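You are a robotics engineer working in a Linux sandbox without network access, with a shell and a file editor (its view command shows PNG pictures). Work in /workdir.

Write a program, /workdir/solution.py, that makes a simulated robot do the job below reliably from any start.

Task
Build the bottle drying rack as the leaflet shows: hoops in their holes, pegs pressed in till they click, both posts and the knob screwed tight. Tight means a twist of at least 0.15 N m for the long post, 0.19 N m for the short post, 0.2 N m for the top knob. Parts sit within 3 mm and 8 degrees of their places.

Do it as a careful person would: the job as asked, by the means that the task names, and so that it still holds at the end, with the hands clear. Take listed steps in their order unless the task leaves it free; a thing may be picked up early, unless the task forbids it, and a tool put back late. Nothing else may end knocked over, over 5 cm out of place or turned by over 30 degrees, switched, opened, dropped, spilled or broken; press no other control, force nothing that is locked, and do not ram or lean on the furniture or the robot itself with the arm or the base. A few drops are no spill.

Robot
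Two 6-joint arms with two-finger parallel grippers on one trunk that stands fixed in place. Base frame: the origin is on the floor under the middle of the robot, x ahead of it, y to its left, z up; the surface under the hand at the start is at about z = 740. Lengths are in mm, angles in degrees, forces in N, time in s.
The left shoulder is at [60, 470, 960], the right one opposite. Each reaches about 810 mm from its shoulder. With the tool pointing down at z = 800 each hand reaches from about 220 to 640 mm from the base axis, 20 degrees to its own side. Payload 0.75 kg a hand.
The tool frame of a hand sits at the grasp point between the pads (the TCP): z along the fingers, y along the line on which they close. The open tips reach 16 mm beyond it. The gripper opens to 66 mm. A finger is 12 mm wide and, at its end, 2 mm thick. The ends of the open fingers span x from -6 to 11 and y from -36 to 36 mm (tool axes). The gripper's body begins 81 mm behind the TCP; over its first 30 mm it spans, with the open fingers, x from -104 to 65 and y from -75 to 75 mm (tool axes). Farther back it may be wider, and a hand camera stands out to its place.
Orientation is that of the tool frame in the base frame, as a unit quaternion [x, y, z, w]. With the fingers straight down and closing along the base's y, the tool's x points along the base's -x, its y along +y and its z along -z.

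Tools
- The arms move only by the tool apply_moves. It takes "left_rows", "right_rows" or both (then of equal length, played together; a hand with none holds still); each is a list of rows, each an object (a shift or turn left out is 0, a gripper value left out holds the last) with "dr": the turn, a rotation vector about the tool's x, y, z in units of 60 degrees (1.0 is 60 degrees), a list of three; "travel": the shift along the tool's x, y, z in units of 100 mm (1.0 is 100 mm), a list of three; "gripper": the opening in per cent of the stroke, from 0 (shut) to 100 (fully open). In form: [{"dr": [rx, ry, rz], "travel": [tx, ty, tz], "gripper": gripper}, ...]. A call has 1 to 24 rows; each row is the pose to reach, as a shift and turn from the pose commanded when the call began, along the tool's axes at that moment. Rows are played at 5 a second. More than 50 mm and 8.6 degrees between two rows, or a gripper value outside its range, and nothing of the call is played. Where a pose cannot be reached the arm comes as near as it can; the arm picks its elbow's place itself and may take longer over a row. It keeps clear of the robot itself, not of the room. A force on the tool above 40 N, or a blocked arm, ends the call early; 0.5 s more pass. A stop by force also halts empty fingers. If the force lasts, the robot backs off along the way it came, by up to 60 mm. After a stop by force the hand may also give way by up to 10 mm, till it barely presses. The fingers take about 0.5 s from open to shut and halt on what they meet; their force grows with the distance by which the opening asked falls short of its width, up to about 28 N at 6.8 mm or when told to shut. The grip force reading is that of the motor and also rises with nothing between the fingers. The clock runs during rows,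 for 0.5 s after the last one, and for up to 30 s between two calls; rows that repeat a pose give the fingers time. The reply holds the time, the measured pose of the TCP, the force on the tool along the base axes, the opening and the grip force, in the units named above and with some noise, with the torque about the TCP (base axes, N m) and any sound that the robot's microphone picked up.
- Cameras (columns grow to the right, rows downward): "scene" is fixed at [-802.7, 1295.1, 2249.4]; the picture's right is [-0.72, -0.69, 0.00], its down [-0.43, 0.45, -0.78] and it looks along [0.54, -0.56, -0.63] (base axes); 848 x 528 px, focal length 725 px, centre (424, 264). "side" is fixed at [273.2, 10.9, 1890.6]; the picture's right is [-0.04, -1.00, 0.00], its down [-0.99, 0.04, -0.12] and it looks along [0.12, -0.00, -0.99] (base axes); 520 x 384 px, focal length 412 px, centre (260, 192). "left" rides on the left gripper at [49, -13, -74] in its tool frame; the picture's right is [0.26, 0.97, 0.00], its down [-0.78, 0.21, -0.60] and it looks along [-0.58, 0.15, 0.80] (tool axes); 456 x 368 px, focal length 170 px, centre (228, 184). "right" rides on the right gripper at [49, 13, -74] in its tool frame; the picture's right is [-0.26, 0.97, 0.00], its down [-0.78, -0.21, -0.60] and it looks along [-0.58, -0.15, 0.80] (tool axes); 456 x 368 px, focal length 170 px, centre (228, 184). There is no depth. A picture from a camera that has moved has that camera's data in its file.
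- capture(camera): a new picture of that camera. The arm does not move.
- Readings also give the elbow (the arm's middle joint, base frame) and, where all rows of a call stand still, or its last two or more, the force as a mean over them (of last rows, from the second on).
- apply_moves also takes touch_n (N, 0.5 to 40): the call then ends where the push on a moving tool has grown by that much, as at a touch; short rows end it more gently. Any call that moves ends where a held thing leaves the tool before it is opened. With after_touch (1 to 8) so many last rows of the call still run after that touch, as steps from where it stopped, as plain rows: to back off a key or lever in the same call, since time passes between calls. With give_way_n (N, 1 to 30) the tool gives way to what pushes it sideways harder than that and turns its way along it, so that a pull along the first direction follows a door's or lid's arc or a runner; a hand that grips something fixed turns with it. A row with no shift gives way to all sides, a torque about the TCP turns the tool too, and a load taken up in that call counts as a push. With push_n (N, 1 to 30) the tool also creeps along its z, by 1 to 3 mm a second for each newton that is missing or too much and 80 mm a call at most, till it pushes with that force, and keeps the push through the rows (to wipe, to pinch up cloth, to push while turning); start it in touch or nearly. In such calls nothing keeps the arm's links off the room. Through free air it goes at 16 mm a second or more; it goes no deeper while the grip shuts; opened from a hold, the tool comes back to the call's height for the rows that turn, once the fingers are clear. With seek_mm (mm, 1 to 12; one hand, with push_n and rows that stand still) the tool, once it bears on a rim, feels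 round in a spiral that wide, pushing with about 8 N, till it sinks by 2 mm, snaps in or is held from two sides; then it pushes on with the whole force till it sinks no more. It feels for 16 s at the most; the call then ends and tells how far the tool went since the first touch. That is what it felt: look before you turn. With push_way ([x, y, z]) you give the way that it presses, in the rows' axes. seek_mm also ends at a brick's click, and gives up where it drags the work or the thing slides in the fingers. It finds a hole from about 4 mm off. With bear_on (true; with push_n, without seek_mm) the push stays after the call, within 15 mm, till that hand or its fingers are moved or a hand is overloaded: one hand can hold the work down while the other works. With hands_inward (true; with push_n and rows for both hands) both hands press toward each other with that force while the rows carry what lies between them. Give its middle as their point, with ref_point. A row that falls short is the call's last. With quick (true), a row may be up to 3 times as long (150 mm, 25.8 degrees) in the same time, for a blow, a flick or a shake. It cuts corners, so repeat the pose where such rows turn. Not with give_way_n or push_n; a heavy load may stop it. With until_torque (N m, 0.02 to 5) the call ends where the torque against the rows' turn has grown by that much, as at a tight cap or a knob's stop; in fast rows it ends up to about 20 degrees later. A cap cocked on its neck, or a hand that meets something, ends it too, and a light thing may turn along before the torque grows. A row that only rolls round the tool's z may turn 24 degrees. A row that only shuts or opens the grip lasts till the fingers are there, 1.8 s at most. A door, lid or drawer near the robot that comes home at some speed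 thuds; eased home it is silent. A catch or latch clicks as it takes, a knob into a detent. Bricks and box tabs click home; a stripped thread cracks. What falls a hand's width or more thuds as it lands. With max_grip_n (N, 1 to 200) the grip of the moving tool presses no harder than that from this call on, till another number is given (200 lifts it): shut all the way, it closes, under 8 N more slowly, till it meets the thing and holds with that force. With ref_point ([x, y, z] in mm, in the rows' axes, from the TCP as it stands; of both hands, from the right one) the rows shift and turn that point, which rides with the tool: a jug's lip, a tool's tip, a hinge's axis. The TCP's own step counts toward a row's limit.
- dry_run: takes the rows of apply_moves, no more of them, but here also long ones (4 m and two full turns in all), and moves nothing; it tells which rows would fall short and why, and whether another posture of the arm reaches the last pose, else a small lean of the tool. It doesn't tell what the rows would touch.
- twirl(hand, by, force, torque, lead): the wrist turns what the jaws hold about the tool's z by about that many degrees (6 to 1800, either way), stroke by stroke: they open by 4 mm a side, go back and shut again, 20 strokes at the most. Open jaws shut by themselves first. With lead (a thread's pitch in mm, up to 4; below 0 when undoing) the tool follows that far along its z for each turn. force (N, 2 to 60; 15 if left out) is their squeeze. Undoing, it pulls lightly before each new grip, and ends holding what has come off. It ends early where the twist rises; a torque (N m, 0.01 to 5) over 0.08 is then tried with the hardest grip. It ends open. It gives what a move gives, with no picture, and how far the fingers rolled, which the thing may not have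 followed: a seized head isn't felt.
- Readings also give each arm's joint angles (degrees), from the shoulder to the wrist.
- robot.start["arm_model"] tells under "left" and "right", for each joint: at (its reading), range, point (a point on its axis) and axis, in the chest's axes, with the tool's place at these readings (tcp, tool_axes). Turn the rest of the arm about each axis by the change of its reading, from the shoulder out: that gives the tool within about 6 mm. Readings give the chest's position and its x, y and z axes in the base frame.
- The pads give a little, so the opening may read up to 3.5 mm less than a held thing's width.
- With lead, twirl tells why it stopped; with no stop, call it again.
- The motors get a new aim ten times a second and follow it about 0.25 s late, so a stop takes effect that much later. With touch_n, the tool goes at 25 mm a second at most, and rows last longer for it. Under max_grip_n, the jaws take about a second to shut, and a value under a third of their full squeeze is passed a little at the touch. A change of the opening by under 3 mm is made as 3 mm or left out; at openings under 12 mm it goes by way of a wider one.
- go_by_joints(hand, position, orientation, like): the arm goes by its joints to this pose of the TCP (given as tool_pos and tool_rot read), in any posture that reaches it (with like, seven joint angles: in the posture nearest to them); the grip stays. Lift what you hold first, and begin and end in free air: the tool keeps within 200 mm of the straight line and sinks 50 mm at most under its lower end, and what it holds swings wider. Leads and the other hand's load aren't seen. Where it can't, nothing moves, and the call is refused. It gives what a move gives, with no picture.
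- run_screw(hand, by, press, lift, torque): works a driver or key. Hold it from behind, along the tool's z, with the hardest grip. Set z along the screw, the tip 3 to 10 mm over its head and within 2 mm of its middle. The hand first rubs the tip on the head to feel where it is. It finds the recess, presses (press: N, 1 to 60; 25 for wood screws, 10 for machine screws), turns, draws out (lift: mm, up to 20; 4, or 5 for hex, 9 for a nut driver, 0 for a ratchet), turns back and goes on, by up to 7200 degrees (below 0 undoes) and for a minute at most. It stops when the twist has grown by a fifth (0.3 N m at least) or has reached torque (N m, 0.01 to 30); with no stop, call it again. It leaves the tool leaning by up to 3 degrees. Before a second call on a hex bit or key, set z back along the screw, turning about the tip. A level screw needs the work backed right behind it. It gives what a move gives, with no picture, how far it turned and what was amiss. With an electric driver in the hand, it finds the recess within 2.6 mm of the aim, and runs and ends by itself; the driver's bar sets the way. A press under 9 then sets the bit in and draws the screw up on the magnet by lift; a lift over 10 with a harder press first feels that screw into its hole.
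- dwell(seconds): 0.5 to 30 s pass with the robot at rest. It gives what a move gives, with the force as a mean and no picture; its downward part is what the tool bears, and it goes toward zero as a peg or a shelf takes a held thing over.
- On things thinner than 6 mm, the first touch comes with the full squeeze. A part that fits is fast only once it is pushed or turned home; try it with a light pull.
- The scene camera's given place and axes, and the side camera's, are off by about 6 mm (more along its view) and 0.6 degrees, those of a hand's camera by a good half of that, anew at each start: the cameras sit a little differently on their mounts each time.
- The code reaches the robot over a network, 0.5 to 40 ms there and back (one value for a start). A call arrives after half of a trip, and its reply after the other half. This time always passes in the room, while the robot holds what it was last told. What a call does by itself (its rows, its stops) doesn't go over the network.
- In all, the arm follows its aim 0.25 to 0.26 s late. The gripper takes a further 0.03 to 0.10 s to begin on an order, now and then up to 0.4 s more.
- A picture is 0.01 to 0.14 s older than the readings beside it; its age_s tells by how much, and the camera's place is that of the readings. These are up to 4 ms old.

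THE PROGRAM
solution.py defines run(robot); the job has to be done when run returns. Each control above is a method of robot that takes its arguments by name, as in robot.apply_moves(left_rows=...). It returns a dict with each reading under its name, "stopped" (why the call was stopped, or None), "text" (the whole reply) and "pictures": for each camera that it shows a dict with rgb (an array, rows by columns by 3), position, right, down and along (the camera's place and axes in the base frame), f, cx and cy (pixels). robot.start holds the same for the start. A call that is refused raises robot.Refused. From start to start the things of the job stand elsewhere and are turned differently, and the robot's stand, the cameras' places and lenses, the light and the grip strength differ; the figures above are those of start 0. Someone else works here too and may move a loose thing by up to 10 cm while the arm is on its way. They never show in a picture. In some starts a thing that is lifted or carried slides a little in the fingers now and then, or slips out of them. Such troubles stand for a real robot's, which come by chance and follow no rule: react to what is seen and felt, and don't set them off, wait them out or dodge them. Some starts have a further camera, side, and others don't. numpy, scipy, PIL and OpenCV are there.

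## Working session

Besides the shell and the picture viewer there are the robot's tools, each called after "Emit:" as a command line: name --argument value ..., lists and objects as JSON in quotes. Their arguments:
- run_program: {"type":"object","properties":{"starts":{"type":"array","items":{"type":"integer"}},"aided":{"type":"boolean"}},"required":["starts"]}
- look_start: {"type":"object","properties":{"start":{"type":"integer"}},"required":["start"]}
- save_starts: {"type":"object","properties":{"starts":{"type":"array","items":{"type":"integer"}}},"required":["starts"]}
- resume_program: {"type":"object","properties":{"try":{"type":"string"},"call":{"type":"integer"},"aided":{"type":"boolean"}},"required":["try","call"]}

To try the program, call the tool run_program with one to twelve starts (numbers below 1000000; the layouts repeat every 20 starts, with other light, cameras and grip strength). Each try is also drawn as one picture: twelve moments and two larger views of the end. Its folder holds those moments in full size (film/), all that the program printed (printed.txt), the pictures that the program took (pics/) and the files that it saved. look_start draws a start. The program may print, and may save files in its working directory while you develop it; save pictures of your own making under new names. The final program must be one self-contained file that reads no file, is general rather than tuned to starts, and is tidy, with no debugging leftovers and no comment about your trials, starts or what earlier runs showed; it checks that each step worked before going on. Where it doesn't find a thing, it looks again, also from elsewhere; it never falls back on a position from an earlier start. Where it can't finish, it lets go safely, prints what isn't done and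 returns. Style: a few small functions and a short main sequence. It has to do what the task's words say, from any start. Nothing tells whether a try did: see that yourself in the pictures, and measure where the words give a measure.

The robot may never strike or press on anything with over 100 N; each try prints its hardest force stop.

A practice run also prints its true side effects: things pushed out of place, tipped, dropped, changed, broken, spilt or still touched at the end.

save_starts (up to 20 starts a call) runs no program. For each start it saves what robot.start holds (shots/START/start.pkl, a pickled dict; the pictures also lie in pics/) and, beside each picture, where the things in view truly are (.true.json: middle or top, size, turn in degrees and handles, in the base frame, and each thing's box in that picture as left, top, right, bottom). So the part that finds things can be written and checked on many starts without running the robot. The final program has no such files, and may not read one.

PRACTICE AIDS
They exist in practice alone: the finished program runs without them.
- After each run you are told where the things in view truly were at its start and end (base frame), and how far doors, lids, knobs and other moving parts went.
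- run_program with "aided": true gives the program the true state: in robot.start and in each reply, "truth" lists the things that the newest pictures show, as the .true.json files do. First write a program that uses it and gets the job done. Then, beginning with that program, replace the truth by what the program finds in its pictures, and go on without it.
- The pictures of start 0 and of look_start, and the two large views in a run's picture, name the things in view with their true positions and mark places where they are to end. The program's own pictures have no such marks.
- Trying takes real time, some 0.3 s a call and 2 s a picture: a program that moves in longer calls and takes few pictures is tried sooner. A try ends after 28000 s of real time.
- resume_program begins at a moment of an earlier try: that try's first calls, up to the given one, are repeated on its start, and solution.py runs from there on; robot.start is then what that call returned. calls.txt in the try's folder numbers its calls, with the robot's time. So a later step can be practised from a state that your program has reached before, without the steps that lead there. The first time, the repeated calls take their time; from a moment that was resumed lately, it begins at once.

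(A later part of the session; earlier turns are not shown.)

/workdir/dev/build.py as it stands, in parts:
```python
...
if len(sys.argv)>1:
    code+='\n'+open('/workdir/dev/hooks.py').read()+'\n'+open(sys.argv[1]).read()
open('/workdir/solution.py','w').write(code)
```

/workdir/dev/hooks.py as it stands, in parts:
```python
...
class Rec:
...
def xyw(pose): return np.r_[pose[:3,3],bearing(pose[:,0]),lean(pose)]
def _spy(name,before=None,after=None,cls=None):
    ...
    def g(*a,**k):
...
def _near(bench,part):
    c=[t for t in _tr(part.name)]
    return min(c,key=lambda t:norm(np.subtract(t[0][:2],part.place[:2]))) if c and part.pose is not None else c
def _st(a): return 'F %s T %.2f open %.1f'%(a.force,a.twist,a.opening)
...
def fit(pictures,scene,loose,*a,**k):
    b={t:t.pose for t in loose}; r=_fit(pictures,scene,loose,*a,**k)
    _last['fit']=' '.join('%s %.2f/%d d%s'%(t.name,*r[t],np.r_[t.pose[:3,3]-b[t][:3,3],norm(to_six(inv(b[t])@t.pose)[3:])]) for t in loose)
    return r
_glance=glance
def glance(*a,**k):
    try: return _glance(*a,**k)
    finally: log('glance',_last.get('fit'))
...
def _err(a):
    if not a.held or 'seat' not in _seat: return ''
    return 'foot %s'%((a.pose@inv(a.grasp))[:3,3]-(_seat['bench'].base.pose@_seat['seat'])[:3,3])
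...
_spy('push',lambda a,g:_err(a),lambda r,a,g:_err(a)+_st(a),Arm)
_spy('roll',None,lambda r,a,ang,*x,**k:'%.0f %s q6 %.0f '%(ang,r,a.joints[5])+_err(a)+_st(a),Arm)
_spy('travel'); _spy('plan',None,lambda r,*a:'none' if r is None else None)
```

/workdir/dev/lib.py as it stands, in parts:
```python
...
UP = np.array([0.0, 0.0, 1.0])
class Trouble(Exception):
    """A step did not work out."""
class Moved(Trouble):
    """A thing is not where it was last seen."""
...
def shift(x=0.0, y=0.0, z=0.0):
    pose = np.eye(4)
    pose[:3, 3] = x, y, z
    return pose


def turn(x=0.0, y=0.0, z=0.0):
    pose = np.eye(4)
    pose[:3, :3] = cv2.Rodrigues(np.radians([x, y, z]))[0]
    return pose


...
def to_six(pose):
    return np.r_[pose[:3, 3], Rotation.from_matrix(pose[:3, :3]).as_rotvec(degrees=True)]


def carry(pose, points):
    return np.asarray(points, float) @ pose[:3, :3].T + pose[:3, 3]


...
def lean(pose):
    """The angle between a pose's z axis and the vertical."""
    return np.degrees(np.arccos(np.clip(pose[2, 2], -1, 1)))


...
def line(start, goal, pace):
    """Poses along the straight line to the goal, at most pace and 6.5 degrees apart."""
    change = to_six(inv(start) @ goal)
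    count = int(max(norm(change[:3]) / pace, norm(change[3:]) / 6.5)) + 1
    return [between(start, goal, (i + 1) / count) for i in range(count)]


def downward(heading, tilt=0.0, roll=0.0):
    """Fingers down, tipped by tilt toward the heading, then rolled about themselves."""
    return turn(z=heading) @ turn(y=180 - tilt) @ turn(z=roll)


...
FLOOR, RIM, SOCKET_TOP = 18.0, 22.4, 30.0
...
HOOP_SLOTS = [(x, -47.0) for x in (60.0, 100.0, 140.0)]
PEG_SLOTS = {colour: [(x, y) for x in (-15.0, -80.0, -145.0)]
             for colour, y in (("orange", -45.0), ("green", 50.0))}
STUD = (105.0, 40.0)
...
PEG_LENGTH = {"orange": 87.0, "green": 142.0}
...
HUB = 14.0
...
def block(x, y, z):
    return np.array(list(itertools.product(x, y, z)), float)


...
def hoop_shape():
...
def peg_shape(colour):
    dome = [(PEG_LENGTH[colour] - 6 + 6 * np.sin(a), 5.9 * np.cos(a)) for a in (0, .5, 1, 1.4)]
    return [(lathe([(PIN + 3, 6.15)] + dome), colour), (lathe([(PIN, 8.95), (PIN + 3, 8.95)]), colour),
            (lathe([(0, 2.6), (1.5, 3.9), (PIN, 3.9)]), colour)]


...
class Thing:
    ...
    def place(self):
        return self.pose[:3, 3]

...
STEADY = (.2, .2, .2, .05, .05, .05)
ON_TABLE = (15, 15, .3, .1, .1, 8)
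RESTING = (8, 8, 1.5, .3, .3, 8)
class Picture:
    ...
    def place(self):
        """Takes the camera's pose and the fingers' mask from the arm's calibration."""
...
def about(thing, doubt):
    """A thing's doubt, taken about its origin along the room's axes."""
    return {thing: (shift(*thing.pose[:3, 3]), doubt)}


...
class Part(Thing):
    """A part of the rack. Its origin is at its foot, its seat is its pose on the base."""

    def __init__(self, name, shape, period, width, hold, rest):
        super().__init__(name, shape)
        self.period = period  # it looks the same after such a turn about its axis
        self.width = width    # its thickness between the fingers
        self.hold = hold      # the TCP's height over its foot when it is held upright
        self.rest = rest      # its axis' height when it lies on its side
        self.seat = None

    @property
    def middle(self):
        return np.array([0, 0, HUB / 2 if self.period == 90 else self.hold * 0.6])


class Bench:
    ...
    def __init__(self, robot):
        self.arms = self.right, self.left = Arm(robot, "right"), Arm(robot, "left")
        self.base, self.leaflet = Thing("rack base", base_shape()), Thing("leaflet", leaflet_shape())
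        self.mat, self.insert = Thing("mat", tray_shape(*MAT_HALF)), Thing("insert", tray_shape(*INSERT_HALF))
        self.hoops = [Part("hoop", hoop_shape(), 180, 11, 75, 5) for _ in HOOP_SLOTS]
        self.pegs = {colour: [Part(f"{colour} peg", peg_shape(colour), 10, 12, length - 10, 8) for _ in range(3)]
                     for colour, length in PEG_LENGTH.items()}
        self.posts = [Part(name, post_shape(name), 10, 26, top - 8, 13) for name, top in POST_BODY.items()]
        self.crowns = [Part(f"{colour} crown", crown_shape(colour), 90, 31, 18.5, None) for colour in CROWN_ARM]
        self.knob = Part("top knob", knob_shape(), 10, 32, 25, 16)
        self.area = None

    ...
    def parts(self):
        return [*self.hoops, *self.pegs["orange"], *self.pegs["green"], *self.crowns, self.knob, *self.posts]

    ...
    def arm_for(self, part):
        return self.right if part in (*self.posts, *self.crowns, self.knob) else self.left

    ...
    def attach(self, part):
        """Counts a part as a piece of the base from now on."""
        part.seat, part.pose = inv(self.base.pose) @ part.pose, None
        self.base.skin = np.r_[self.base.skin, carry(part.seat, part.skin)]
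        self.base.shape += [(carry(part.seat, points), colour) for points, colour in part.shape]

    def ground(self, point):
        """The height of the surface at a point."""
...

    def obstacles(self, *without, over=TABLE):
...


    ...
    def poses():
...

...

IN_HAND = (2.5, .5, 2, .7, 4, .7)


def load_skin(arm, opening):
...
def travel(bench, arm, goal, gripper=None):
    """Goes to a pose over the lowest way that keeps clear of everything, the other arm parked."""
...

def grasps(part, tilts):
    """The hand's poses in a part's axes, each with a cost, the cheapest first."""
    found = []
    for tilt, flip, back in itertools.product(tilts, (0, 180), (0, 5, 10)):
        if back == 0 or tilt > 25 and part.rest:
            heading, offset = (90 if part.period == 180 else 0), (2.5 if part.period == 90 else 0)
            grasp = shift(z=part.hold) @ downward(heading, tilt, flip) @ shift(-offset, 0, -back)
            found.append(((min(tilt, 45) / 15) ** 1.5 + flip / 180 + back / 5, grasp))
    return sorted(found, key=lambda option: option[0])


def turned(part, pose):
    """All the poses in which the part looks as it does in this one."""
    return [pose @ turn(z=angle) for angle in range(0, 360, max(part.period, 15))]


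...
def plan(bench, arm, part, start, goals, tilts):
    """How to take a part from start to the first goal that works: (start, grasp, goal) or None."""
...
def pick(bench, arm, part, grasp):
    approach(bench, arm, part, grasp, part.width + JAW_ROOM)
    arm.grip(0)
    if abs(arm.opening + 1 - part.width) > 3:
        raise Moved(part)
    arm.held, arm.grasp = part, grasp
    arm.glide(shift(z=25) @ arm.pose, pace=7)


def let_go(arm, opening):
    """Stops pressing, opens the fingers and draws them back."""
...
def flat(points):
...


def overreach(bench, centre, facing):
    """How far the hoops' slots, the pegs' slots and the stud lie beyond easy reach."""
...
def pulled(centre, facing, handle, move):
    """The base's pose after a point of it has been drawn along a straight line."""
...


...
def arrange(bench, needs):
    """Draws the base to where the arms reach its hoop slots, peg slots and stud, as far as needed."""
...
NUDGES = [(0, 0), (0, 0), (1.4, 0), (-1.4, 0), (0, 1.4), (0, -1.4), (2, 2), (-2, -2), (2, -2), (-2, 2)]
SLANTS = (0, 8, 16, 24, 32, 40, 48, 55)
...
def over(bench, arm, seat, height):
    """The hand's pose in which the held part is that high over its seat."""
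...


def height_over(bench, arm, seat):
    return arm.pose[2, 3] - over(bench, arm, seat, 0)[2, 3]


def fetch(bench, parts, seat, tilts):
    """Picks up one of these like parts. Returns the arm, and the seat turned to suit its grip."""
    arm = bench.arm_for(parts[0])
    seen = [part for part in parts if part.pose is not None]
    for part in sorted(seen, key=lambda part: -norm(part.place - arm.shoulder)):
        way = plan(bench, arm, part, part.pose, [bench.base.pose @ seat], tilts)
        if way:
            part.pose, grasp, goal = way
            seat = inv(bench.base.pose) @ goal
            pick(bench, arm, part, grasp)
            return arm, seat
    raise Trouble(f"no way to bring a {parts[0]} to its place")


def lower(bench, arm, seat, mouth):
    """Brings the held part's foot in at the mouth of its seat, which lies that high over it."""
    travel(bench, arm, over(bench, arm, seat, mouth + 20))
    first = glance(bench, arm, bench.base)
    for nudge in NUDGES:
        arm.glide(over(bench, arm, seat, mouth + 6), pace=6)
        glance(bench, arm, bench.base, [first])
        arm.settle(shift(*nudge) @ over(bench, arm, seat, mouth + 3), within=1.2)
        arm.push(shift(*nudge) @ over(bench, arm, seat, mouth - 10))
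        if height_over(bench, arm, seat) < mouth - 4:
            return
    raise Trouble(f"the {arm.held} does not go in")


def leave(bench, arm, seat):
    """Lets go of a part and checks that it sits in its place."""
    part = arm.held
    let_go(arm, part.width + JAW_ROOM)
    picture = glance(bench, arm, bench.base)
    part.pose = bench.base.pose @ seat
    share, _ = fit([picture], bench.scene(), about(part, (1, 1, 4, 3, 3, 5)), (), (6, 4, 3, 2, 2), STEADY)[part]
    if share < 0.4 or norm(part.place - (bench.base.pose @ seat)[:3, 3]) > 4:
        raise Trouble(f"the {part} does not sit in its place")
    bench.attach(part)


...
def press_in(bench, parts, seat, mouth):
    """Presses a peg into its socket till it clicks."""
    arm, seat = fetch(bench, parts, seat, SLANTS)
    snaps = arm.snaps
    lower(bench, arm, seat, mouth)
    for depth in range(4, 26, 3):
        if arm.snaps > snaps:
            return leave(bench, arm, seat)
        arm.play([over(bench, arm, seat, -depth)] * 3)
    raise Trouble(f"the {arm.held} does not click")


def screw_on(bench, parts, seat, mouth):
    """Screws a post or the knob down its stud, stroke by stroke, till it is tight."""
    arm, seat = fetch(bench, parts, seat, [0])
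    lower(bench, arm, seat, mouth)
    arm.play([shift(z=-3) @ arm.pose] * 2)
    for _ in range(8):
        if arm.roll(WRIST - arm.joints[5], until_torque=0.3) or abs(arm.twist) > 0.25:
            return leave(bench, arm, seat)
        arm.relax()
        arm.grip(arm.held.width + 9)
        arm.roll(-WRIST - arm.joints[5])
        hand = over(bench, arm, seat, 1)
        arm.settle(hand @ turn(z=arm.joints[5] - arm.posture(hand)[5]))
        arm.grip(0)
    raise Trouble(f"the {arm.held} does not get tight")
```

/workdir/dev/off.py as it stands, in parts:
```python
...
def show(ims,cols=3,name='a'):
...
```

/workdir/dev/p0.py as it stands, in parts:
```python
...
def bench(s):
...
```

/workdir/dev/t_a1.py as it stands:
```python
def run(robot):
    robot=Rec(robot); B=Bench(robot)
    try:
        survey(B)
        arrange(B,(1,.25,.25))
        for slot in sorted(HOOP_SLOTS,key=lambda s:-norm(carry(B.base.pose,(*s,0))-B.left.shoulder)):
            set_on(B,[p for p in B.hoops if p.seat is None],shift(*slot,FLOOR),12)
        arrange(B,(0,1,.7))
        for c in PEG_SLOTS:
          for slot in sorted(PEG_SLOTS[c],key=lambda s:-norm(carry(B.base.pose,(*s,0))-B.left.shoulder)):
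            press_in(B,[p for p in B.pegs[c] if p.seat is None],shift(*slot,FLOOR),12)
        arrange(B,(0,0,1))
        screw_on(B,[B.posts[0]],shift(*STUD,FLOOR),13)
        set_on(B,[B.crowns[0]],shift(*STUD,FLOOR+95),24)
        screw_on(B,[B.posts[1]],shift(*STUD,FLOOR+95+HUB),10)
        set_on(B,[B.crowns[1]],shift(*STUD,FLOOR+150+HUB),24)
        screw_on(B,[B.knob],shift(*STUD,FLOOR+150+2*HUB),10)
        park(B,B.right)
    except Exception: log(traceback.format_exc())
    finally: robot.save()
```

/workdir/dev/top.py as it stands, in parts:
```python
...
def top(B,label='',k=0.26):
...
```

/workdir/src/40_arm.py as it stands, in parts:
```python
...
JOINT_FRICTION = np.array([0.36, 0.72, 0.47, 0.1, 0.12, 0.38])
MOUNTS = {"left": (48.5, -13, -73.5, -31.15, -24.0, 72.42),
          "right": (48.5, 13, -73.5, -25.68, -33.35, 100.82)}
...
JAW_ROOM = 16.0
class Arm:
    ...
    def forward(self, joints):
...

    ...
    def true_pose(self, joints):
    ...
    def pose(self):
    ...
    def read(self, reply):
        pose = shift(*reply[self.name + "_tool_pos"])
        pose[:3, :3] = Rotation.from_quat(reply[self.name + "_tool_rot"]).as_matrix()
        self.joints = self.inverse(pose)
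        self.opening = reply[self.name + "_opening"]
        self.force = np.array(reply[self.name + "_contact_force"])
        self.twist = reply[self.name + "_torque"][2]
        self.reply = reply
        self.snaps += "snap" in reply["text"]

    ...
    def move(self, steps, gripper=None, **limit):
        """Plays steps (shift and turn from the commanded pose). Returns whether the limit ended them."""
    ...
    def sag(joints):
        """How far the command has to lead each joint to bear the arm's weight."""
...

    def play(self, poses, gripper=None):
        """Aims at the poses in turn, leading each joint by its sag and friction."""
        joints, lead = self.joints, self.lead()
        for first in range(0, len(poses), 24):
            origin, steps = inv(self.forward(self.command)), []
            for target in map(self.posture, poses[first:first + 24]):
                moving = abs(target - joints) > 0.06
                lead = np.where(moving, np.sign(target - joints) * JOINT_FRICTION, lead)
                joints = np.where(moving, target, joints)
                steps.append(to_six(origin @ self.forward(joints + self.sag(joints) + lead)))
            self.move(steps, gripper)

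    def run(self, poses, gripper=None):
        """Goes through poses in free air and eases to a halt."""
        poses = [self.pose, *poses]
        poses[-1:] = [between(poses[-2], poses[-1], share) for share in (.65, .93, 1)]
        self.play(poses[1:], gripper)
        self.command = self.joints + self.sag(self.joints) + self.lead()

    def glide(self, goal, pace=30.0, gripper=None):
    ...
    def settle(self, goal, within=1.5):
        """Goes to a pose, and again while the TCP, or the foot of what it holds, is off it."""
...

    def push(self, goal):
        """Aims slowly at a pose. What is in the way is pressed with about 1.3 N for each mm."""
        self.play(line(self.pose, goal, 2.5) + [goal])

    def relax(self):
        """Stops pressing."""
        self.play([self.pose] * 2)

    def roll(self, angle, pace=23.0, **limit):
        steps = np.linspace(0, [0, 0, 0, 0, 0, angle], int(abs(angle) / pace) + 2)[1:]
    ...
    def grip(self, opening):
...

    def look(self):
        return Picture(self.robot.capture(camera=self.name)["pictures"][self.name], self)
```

```bash
cd /workdir
python3 - <<'EOF'
def sub(f,a,b):
    s=open(f).read(); assert s.count(a)==1,(f,a,s.count(a)); open(f,'w').write(s.replace(a,b))
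def cut(f,a,b,new):
    s=open(f).read(); i=s.index(a); j=s.index(b,i) if b else len(s); open(f,'w').write(s[:i]+new+s[j:])
f='src/40_arm.py'
sub(f,'MOUNTS =','JOINT_STIFFNESS = np.array([1.0, 4.3, 4.6, 1.0, 1.6, 0.3])  # N m for each degree\nMOUNTS =')
cut(f,'    def play(','    def run(','''    def play(self, poses, gripper=None, force=0.0):
        """Aims at the poses in turn, leading each joint by its sag, its friction and a push downward."""
        joints, lead = self.joints, self.lead()
        levers = [self.pose[2, 3] - self.true_pose(joints + step)[2, 3] for step in np.eye(6)]
        push = force * np.degrees(levers) / 1000 / JOINT_STIFFNESS
        for first in range(0, len(poses), 24):
            origin, steps = inv(self.forward(self.command)), []
            for target in map(self.posture, poses[first:first + 24]):
                moving = abs(target - joints) > 0.06
                lead = np.where(moving, np.sign(target - joints) * JOINT_FRICTION, lead)
                joints = np.where(moving, target, joints)
                steps.append(to_six(origin @ self.forward(joints + self.sag(joints) + lead + push)))
            self.move(steps, gripper)

''')
cut(f,'    def push(','    def relax(','''    def push(self, goal):
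        """Aims slowly at a pose. What is in the way is pressed with about 1.3 N for each mm."""
        self.play(line(self.pose, goal, 2.5) + [goal])

    def press(self, over, force):
        """Presses straight down with a force, keeping right over or under a pose."""
        self.play([shift(z=self.pose[2, 3] - over[2, 3] - 1) @ over] * 3, force=force)

''')
sub(f,'''self.snaps += "snap" in reply["text"]''','''self.snaps += "snap" in str(reply.get("heard"))''')

f='src/60_handling.py'
sub(f,'IN_HAND = (2.5, .5, 2, .7, 4, .7)\n','''IN_HAND = (2.5, .5, 2, .7, 4, .7)
SLIPS = [shift(x, 0, z) @ turn(y=angle) for z in (0, 6, 12) for x in (0, 4, -4) for angle in (0, 8, -8, 18, -18)]
''')
cut(f,'def glance(','# -----','''def glance(bench, arm, thing, earlier=()):
    """Measures a thing in a new picture, which it returns."""
    picture, before = arm.look(), thing.pose
    loose = about(thing, ON_TABLE if thing is bench.base else RESTING)
    if fit([*earlier, picture], bench.scene(), loose, (), (7, 5, 3, 2, 2), STEADY)[thing][0] < 0.45:
        thing.pose = before
        raise Moved(thing)
    return picture


def check_grip(bench, arm, picture):
    """Measures how the held part sits in the fingers, where it may have slid or swung."""
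    part, scene, best = arm.held, bench.scene(), (0.0, arm.grasp)
    if not arm.holds(part):
        raise Trouble(f"the {part} has slipped out")
    for slip in SLIPS:
        part.pose = arm.pose @ slip @ inv(arm.grasp)
        share, _ = fit([copy.copy(picture)], scene, {part: (arm.pose, IN_HAND)}, (), (7, 5, 3, 2, 2), STEADY)[part]
        if share > best[0] + 0.1:
            best = share, inv(part.pose) @ arm.pose
        if share > 0.7:
            break
    arm.grasp = best[1]


''')
cut(f,'def grasps(','def turned(','''def grasps(part, tilts):
    """The hand's poses in a part's axes, each with a cost, the cheapest first."""
    found = []
    for tilt, flip, back, (rank, hold) in itertools.product(tilts, (0, 180), (0, 5, 10), enumerate(part.holds)):
        if back == 0 or tilt > 25 and part.rest:
            heading, offset = (90 if part.period == 180 else 0), (2.5 if part.period == 90 else 0)
            grasp = shift(z=hold) @ downward(heading, tilt, flip) @ shift(-offset, 0, -back)
            found.append(((min(tilt, 45) / 15) ** 1.5 + flip / 180 + back / 5 + 2 * rank, grasp))
    return sorted(found, key=lambda option: option[0])


''')
sub(f,"    if abs(arm.opening + 1 - part.width) > 3:\n","    if not arm.holds(part):\n")
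sub('src/40_arm.py','''    def look(''','''    def holds(self, part):
        return abs(self.opening + 1 - part.width) < 3

    def look(''')
open(f,'a').write('''def free_spots(bench, arm, part):
    """Poses in which a part can stand clear of everything near an arm, the best first."""
    tray = bench.mat if arm is bench.right else bench.insert
    others, spots = cKDTree(bench.obstacles(part, bench.mat, bench.insert).data[:, :2]), []
    for spot in block(np.arange(bench.area[0] + 70, 600, 20), tray.place[1] + arm.side * np.arange(-60, 240, 20), [0]):
        grounds = {bench.ground(spot + corner) for corner in block((-35, 35), (-35, 35), [0])}
        room = others.query(spot[:2])[0]
        if len(grounds) == 1 and room > 45 + part.girth:
            spots.append((abs(norm(spot[:2] - arm.shoulder[:2]) - 440) / 3 - min(room, 110), spot + grounds.pop() * UP))
    chosen = []
    for _, spot in sorted(spots, key=lambda option: option[0]):
        if all(norm(spot - other) > 50 for other in chosen):
            chosen.append(spot)
    return [shift(*spot) for spot in chosen[:5]]


def put_down(bench, arm, pose):
    travel(bench, arm, shift(z=25) @ pose @ arm.grasp)
    check_grip(bench, arm, arm.look())
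    arm.settle(shift(z=6) @ pose @ arm.grasp, within=3)
    arm.push(shift(z=-4) @ pose @ arm.grasp)
    let_go(arm, arm.held.width + JAW_ROOM)


def bring_near(bench, part):
    """Stands a part near its arm or, if that cannot be done at once, lays it there."""
    arm = bench.arm_for(part)
    spots = free_spots(bench, arm, part)
    lying = [spot @ turn(z=arm.heading(spot[:, 3]) + 180 + angle) @ shift(-part.middle[2], 0, part.rest or 0) @ turn(y=90)
             for spot in spots[:2] for angle in (0, 45, -45)]
    for goals, tilts in ((spots, range(0, 75, 8)), (lying, range(50, 135, 10))):
        way = plan(bench, arm, part, part.pose, goals, tilts)
        if way:
            part.pose, grasp, goal = way
            pick(bench, arm, part, grasp)
            return put_down(bench, arm, goal)
    raise Trouble(f"the {part} is out of reach")


''')

f='src/50_world.py'
sub(f,"period, width, hold, rest):","period, width, holds, rest):")
sub(f,"self.hold = hold      # the TCP's height over its foot when it is held upright","self.holds = holds    # the heights over its foot at which it can be gripped")
sub(f,'''        self.seat = None

    @property
    def middle(self):
        return np.array([0, 0, HUB / 2 if self.period == 90 else self.hold * 0.6])
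''','''        self.middle = np.array([0, 0, HUB / 2 if period == 90 else max(holds) * 0.6])
        self.girth = max(norm(points[:, :2], axis=1).max() for points, _ in shape)
        self.seat = None
''')
sub(f,'hoop_shape(), 180, 11, 75, 5)','hoop_shape(), 180, 11, [75], 5)')
sub(f,'''        self.pegs = {colour: [Part(f"{colour} peg", peg_shape(colour), 10, 12, length - 10, 8) for _ in range(3)]
                     for colour, length in PEG_LENGTH.items()}''','''        self.pegs = {colour: [Part(f"{colour} peg", peg_shape(colour), 10, 12, holds, 8) for _ in range(3)]
                     for colour, holds in (("orange", [77]), ("green", [95, 132]))}''')
sub(f,"26, top - 8, 13)","26, [top - 8], 13)")
sub(f,"31, 18.5, None)","31, [18.5], None)")
sub(f,"32, 25, 16)","32, [25], 16)")

f='src/70_steps.py'
cut(f,'def fetch(','def leave(','''def fetch(bench, parts, seat, tilts):
    """Picks up one of these like parts. Returns the arm, and the seat turned to suit its grip."""
    arm = bench.arm_for(parts[0])
    seen = [part for part in parts if part.pose is not None]
    if not seen:
        raise Trouble(f"no {parts[0]} is to be seen")
    for _ in range(3):
        for part in sorted(seen, key=lambda part: -norm(part.place - arm.shoulder)):
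            way = plan(bench, arm, part, part.pose, [bench.base.pose @ seat], tilts)
            if way:
                part.pose, grasp, goal = way
                seat = inv(bench.base.pose) @ goal
                pick(bench, arm, part, grasp)
                return arm, seat
        if arm is bench.left:
            break
        bring_near(bench, seen[0])
    raise Trouble(f"no way to bring a {parts[0]} to its place")


def lower(bench, arm, seat, mouth, forces=(4,)):
    """Brings the held part's foot in at the mouth of its seat, which lies that high over it."""
    travel(bench, arm, over(bench, arm, seat, mouth + 20))
    check_grip(bench, arm, glance(bench, arm, bench.base))
    for nudge in NUDGES:
        arm.glide(over(bench, arm, seat, mouth + 6), pace=6)
        check_grip(bench, arm, glance(bench, arm, bench.base))
        aim = shift(*nudge) @ over(bench, arm, seat, mouth)
        arm.settle(shift(z=3) @ aim, within=1.2)
        arm.push(shift(z=-3) @ aim)
        for force in forces:
            arm.press(aim, force)
            if arm.pose[2, 3] < aim[2, 3] - 4:
                return
    raise Trouble(f"the {arm.held} does not go in")


''')
cut(f,'''    lower(bench, arm, seat, mouth)
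    for depth''','    raise Trouble(f"the {arm.held} does not click','''    lower(bench, arm, seat, mouth, (4, 7, 10))
    for force in range(10, 30, 3):
        arm.press(over(bench, arm, seat, 0), force)
        if arm.snaps > snaps:
            return leave(bench, arm, seat)
''')
sub(f,"    arm.play([shift(z=-3) @ arm.pose] * 2)\n","")
cut(f,'def height_over','def fetch','')
open(f,'a').write('''def clear_way(bench):
    """Takes loose parts away from between the trays, where the base has to move."""
    for part in bench.loose():
        if part.pose is not None and bench.arm_for(part) is bench.right and part.place[1] > bench.mat.place[1] + 110:
            bring_near(bench, part)


''')
f='dev/hooks.py'
sub(f,"_spy('roll'","""_spy('press',None,lambda r,a,g,f:'%g '%f+_err(a)+_st(a),Arm)
_spy('check_grip',None,lambda r,b,a,p:(_last['fit'],'truth',_near(b,a.held)))
_spy('put_down',lambda b,a,p:xyw(p),lambda r,b,a,p:'done')
_spy('roll'""")
sub('dev/t_a1.py',"        arrange(B,(1,","        clear_way(B)\n        arrange(B,(1,")
EOF
python3 dev/build.py dev/t_a1.py && cat > dev/p2.py <<'EOF'
"""dry run of the planner: no robot"""
from top import *
import lib
def fake_pick(b,a,p,g):
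    a.held,a.grasp=p,g; OUT.append('%s:%.0f%s'%(p.name.split()[0][:3],180-lean(g),'f' if g[1,1]<-.5 or g[0,1]>.5 else '')+('/%d'%g[2,3] if 'green' in p.name else ''))
def fake_put(b,a,pose):
    a.held.pose=pose; a.held=None; OUT.append('>%s'%('up' if lean(pose)<5 else 'LY'))
def fake_drag(b,a,g,m):
    c,u=pulled(flat(b.base.place),flat(b.base.pose[:,0]),flat(carry(g,(3,0,12))),m); b.base.pose=shift(c.real,c.imag,740)@turn(z=np.angle(u,1)); OUT.append('d%s%.0f'%(a.name[0],180-lean(g)))
lib.pick,lib.put_down,lib.drag=fake_pick,fake_put,fake_drag
def step(B,parts,seat,tilts):
    a,seat=fetch(B,[p for p in parts if p.seat is None],seat,tilts); p=a.held; a.held=None; p.pose=B.base.pose@seat; B.attach(p)
def ar(B,n):
    arrange(B,n); OUT.append(str(overreach(B,flat(B.base.place),flat(B.base.pose[:,0])).round().astype(int)))
ims=[]
for s in map(int,sys.argv[1:]):
    B=bench(s); OUT=[]; t0=time.time()
    try:
        clear_way(B); ar(B,(1,.25,.25))
        for slot in sorted(HOOP_SLOTS,key=lambda s:-norm(carry(B.base.pose,(*s,0))-B.left.shoulder)): step(B,B.hoops,shift(*slot,FLOOR),SLANTS)
        ar(B,(0,1,.7))
        for c in PEG_SLOTS:
            for slot in sorted(PEG_SLOTS[c],key=lambda s:-norm(carry(B.base.pose,(*s,0))-B.left.shoulder)): step(B,B.pegs[c],shift(*slot,FLOOR),SLANTS)
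        ar(B,(0,0,1))
        for p,z,t in ((B.posts[0],0,[0]),(B.crowns[0],95,SLANTS),(B.posts[1],109,[0]),(B.crowns[1],164,SLANTS),(B.knob,178,[0])): step(B,[p],shift(*STUD,FLOOR+z),t)
    except Trouble as e: OUT.append('TROUBLE '+str(e))
    print('%2d'%s,' '.join(OUT),'%ds'%(time.time()-t0),flush=True); ims.append(top(B,str(s)))
show(ims,4,'p%s'%sys.argv[1])
EOF
cd dev && export OMP_NUM_THREADS=1 OPENBLAS_NUM_THREADS=1 && (python3 p2.py 0 1 2 3 4 5 6 7 8 9 > /tmp/a.txt 2>&1 & python3 p2.py 10 11 12 13 14 15 16 17 18 19 > /tmp/b.txt 2>&1; wait); cat /tmp/a.txt /tmp/b.txt
```

```text
 0 dr0 dl12 [0 0 0] hoo:16 hoo:8 hoo:8 [0 0 0] ora:0 ora:0 ora:0 gre:24/95 gre:16/95 gre:16/95 [0 0 0] lon:0 yel:0 sho:48 >up sho:0 blu:0 top:0 1s
 1 dl24 [ 0  0 94] hoo:8 hoo:8 hoo:0 dl12 dl0 [41  0 42] ora:0 ora:0 ora:0 gre:8/95 gre:0/95 gre:0/95 [41  0 42] lon:0 yel:0 sho:64 >up sho:0 blu:8 top:0 >up top:0 >up top:0 >up TROUBLE no way to bring a top knob to its place 2s
 2 sho:64 >up dr0 dl0 dr24 dr0 [11  9  0] hoo:24 hoo:16f hoo:8 [11  9  0] ora:0 ora:0 ora:0 gre:24/95 gre:16/95 gre:16/95 [11  9  0] lon:0 yel:0 sho:0 blu:0 top:0 3s
 3 top:0 >up dl24 dr12 [  0 171  56] hoo:8 hoo:0 hoo:0 dr0 dr24 dr0 dl24 dl12 [101   0   0] ora:8 ora:0 ora:0 gre:24/95 gre:8/95 gre:0/95 [101   0   0] lon:0 yel:0 sho:64 >up sho:0 blu:0 top:0 3s
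 4 dr0 [0 0 0] hoo:16 hoo:0 hoo:0 [0 0 0] ora:0 ora:0 ora:0 gre:0/95 gre:0/95 gre:0/95 [0 0 0] lon:0 yel:0 sho:100f >LY sho:64 >up sho:0 blu:0 top:0 1s
 5 top:8 >up [  0 128   0] hoo:0 hoo:0 hoo:0 dr0 dr24 dr0 dr24 [81  0  0] ora:8 ora:0 ora:0 gre:24/95 gre:16/95 gre:0/95 [81  0  0] lon:0 yel:0 sho:64 >up sho:0 blu:0 top:0 1s
 6 dl24 dr0 [ 0 23  0] hoo:16 hoo:8 hoo:8 dl0 [36  0  0] ora:0 ora:0 ora:0 gre:24/95 gre:16/95 gre:8/95 [36  0  0] lon:0 yel:0 sho:0 blu:0 top:0 1s
 7 sho:48 >up dl24 dr12 [ 0 36  0] hoo:16 hoo:8 hoo:8 dr0 dl12 [112   0   0] ora:8 ora:0 ora:0 gre:24/95 gre:8/95 gre:0/95 [112   0   0] lon:0 yel:0 sho:0 blu:0 top:0 2s
 8 top:0 >up dr0 dr24 dr0 [  0 156   0] hoo:16 hoo:8 hoo:8 dr0 dr24 dr0 dr24 dr12 [175  37   0] ora:16 ora:8 ora:0 gre:32/95 gre:16/95 gre:8/95 [175  37   0] lon:0 yel:0 sho:120f >LY sho:64 >up sho:0 blu:0 top:0 4s
 9 dr0 dl12 dr0 [ 0 59  0] hoo:16 hoo:8 hoo:8 dr0 dl12 dl0 [79  0  0] ora:8 ora:0 ora:0 gre:24/95 gre:16/95 gre:0/95 [79  0  0] lon:0 yel:0 sho:48 >up sho:0 blu:0 top:0 2s
10 sho:56 >up dr0 [0 0 0] hoo:16 hoo:8 hoo:0 [0 0 0] ora:0 ora:0 ora:0 gre:16/95 gre:8/95 gre:8/95 [0 0 0] lon:0 yel:0 sho:0 blu:0 top:0 0s
11 sho:56f >up dl0 [0 0 0] hoo:0 hoo:0 hoo:0 [0 0 0] ora:0 ora:0 ora:0 gre:0/95 gre:0/95 gre:0/95 [0 0 0] lon:0 yel:0 sho:0 blu:0 top:0 0s
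12 sho:64 >up dr0 [4 0 0] hoo:24 hoo:16f hoo:0 [4 0 0] ora:0 ora:0 ora:0 gre:16/95 gre:8/95 gre:8/95 [4 0 0] lon:0 yel:0 sho:0 blu:0 top:0 0s
13 dl0 dr0 [0 0 0] hoo:16 hoo:8 hoo:0 [0 0 0] ora:0 ora:0 ora:0 gre:16/95 gre:16/95 gre:16/95 [0 0 0] lon:0 yel:0 sho:48 >up sho:0 blu:0 top:0 1s
14 TROUBLE the short post is out of reach 0s
15 dl0 dr0 [0 0 0] hoo:16 hoo:8 hoo:0 [0 0 0] ora:0 ora:0 ora:0 gre:16/95 gre:8/95 gre:8/95 [0 0 0] lon:0 yel:0 sho:64 >up sho:0 blu:0 top:0 1s
16 top:40 >up dr0 dl24 dr24 [ 0 78  0] hoo:16 hoo:16 hoo:8 dr0 dl24 dl0 [101   0   0] ora:8 ora:0 ora:0 gre:24/95 gre:8/95 gre:0/95 [101   0   0] lon:0 yel:0 sho:0 blu:0 top:0 2s
17 dr0 dl0 dr0 [ 0 28  0] hoo:16 hoo:8 hoo:8 dr0 dl0 [73  0  0] ora:8 ora:0 ora:0 gre:24/95 gre:16/95 gre:8/95 [73  0  0] lon:0 yel:0 sho:90f >LY sho:64 >up sho:0 blu:0 top:0 3s
18 dr0 [0 0 0] hoo:16 hoo:0 hoo:0 [0 0 0] ora:0 ora:0 ora:0 gre:0/95 gre:0/95 gre:0/95 [0 0 0] lon:0 yel:0 sho:48 >up sho:0 blu:0 top:0 0s
19 dr12 dl0 [ 0 17  0] hoo:16 hoo:8 hoo:8 dl0 [25  0  0] ora:0 ora:0 ora:0 gre:24/95 gre:16/95 gre:8/95 [25  0  0] lon:0 yel:0 sho:0 blu:0 top:0 1s
```

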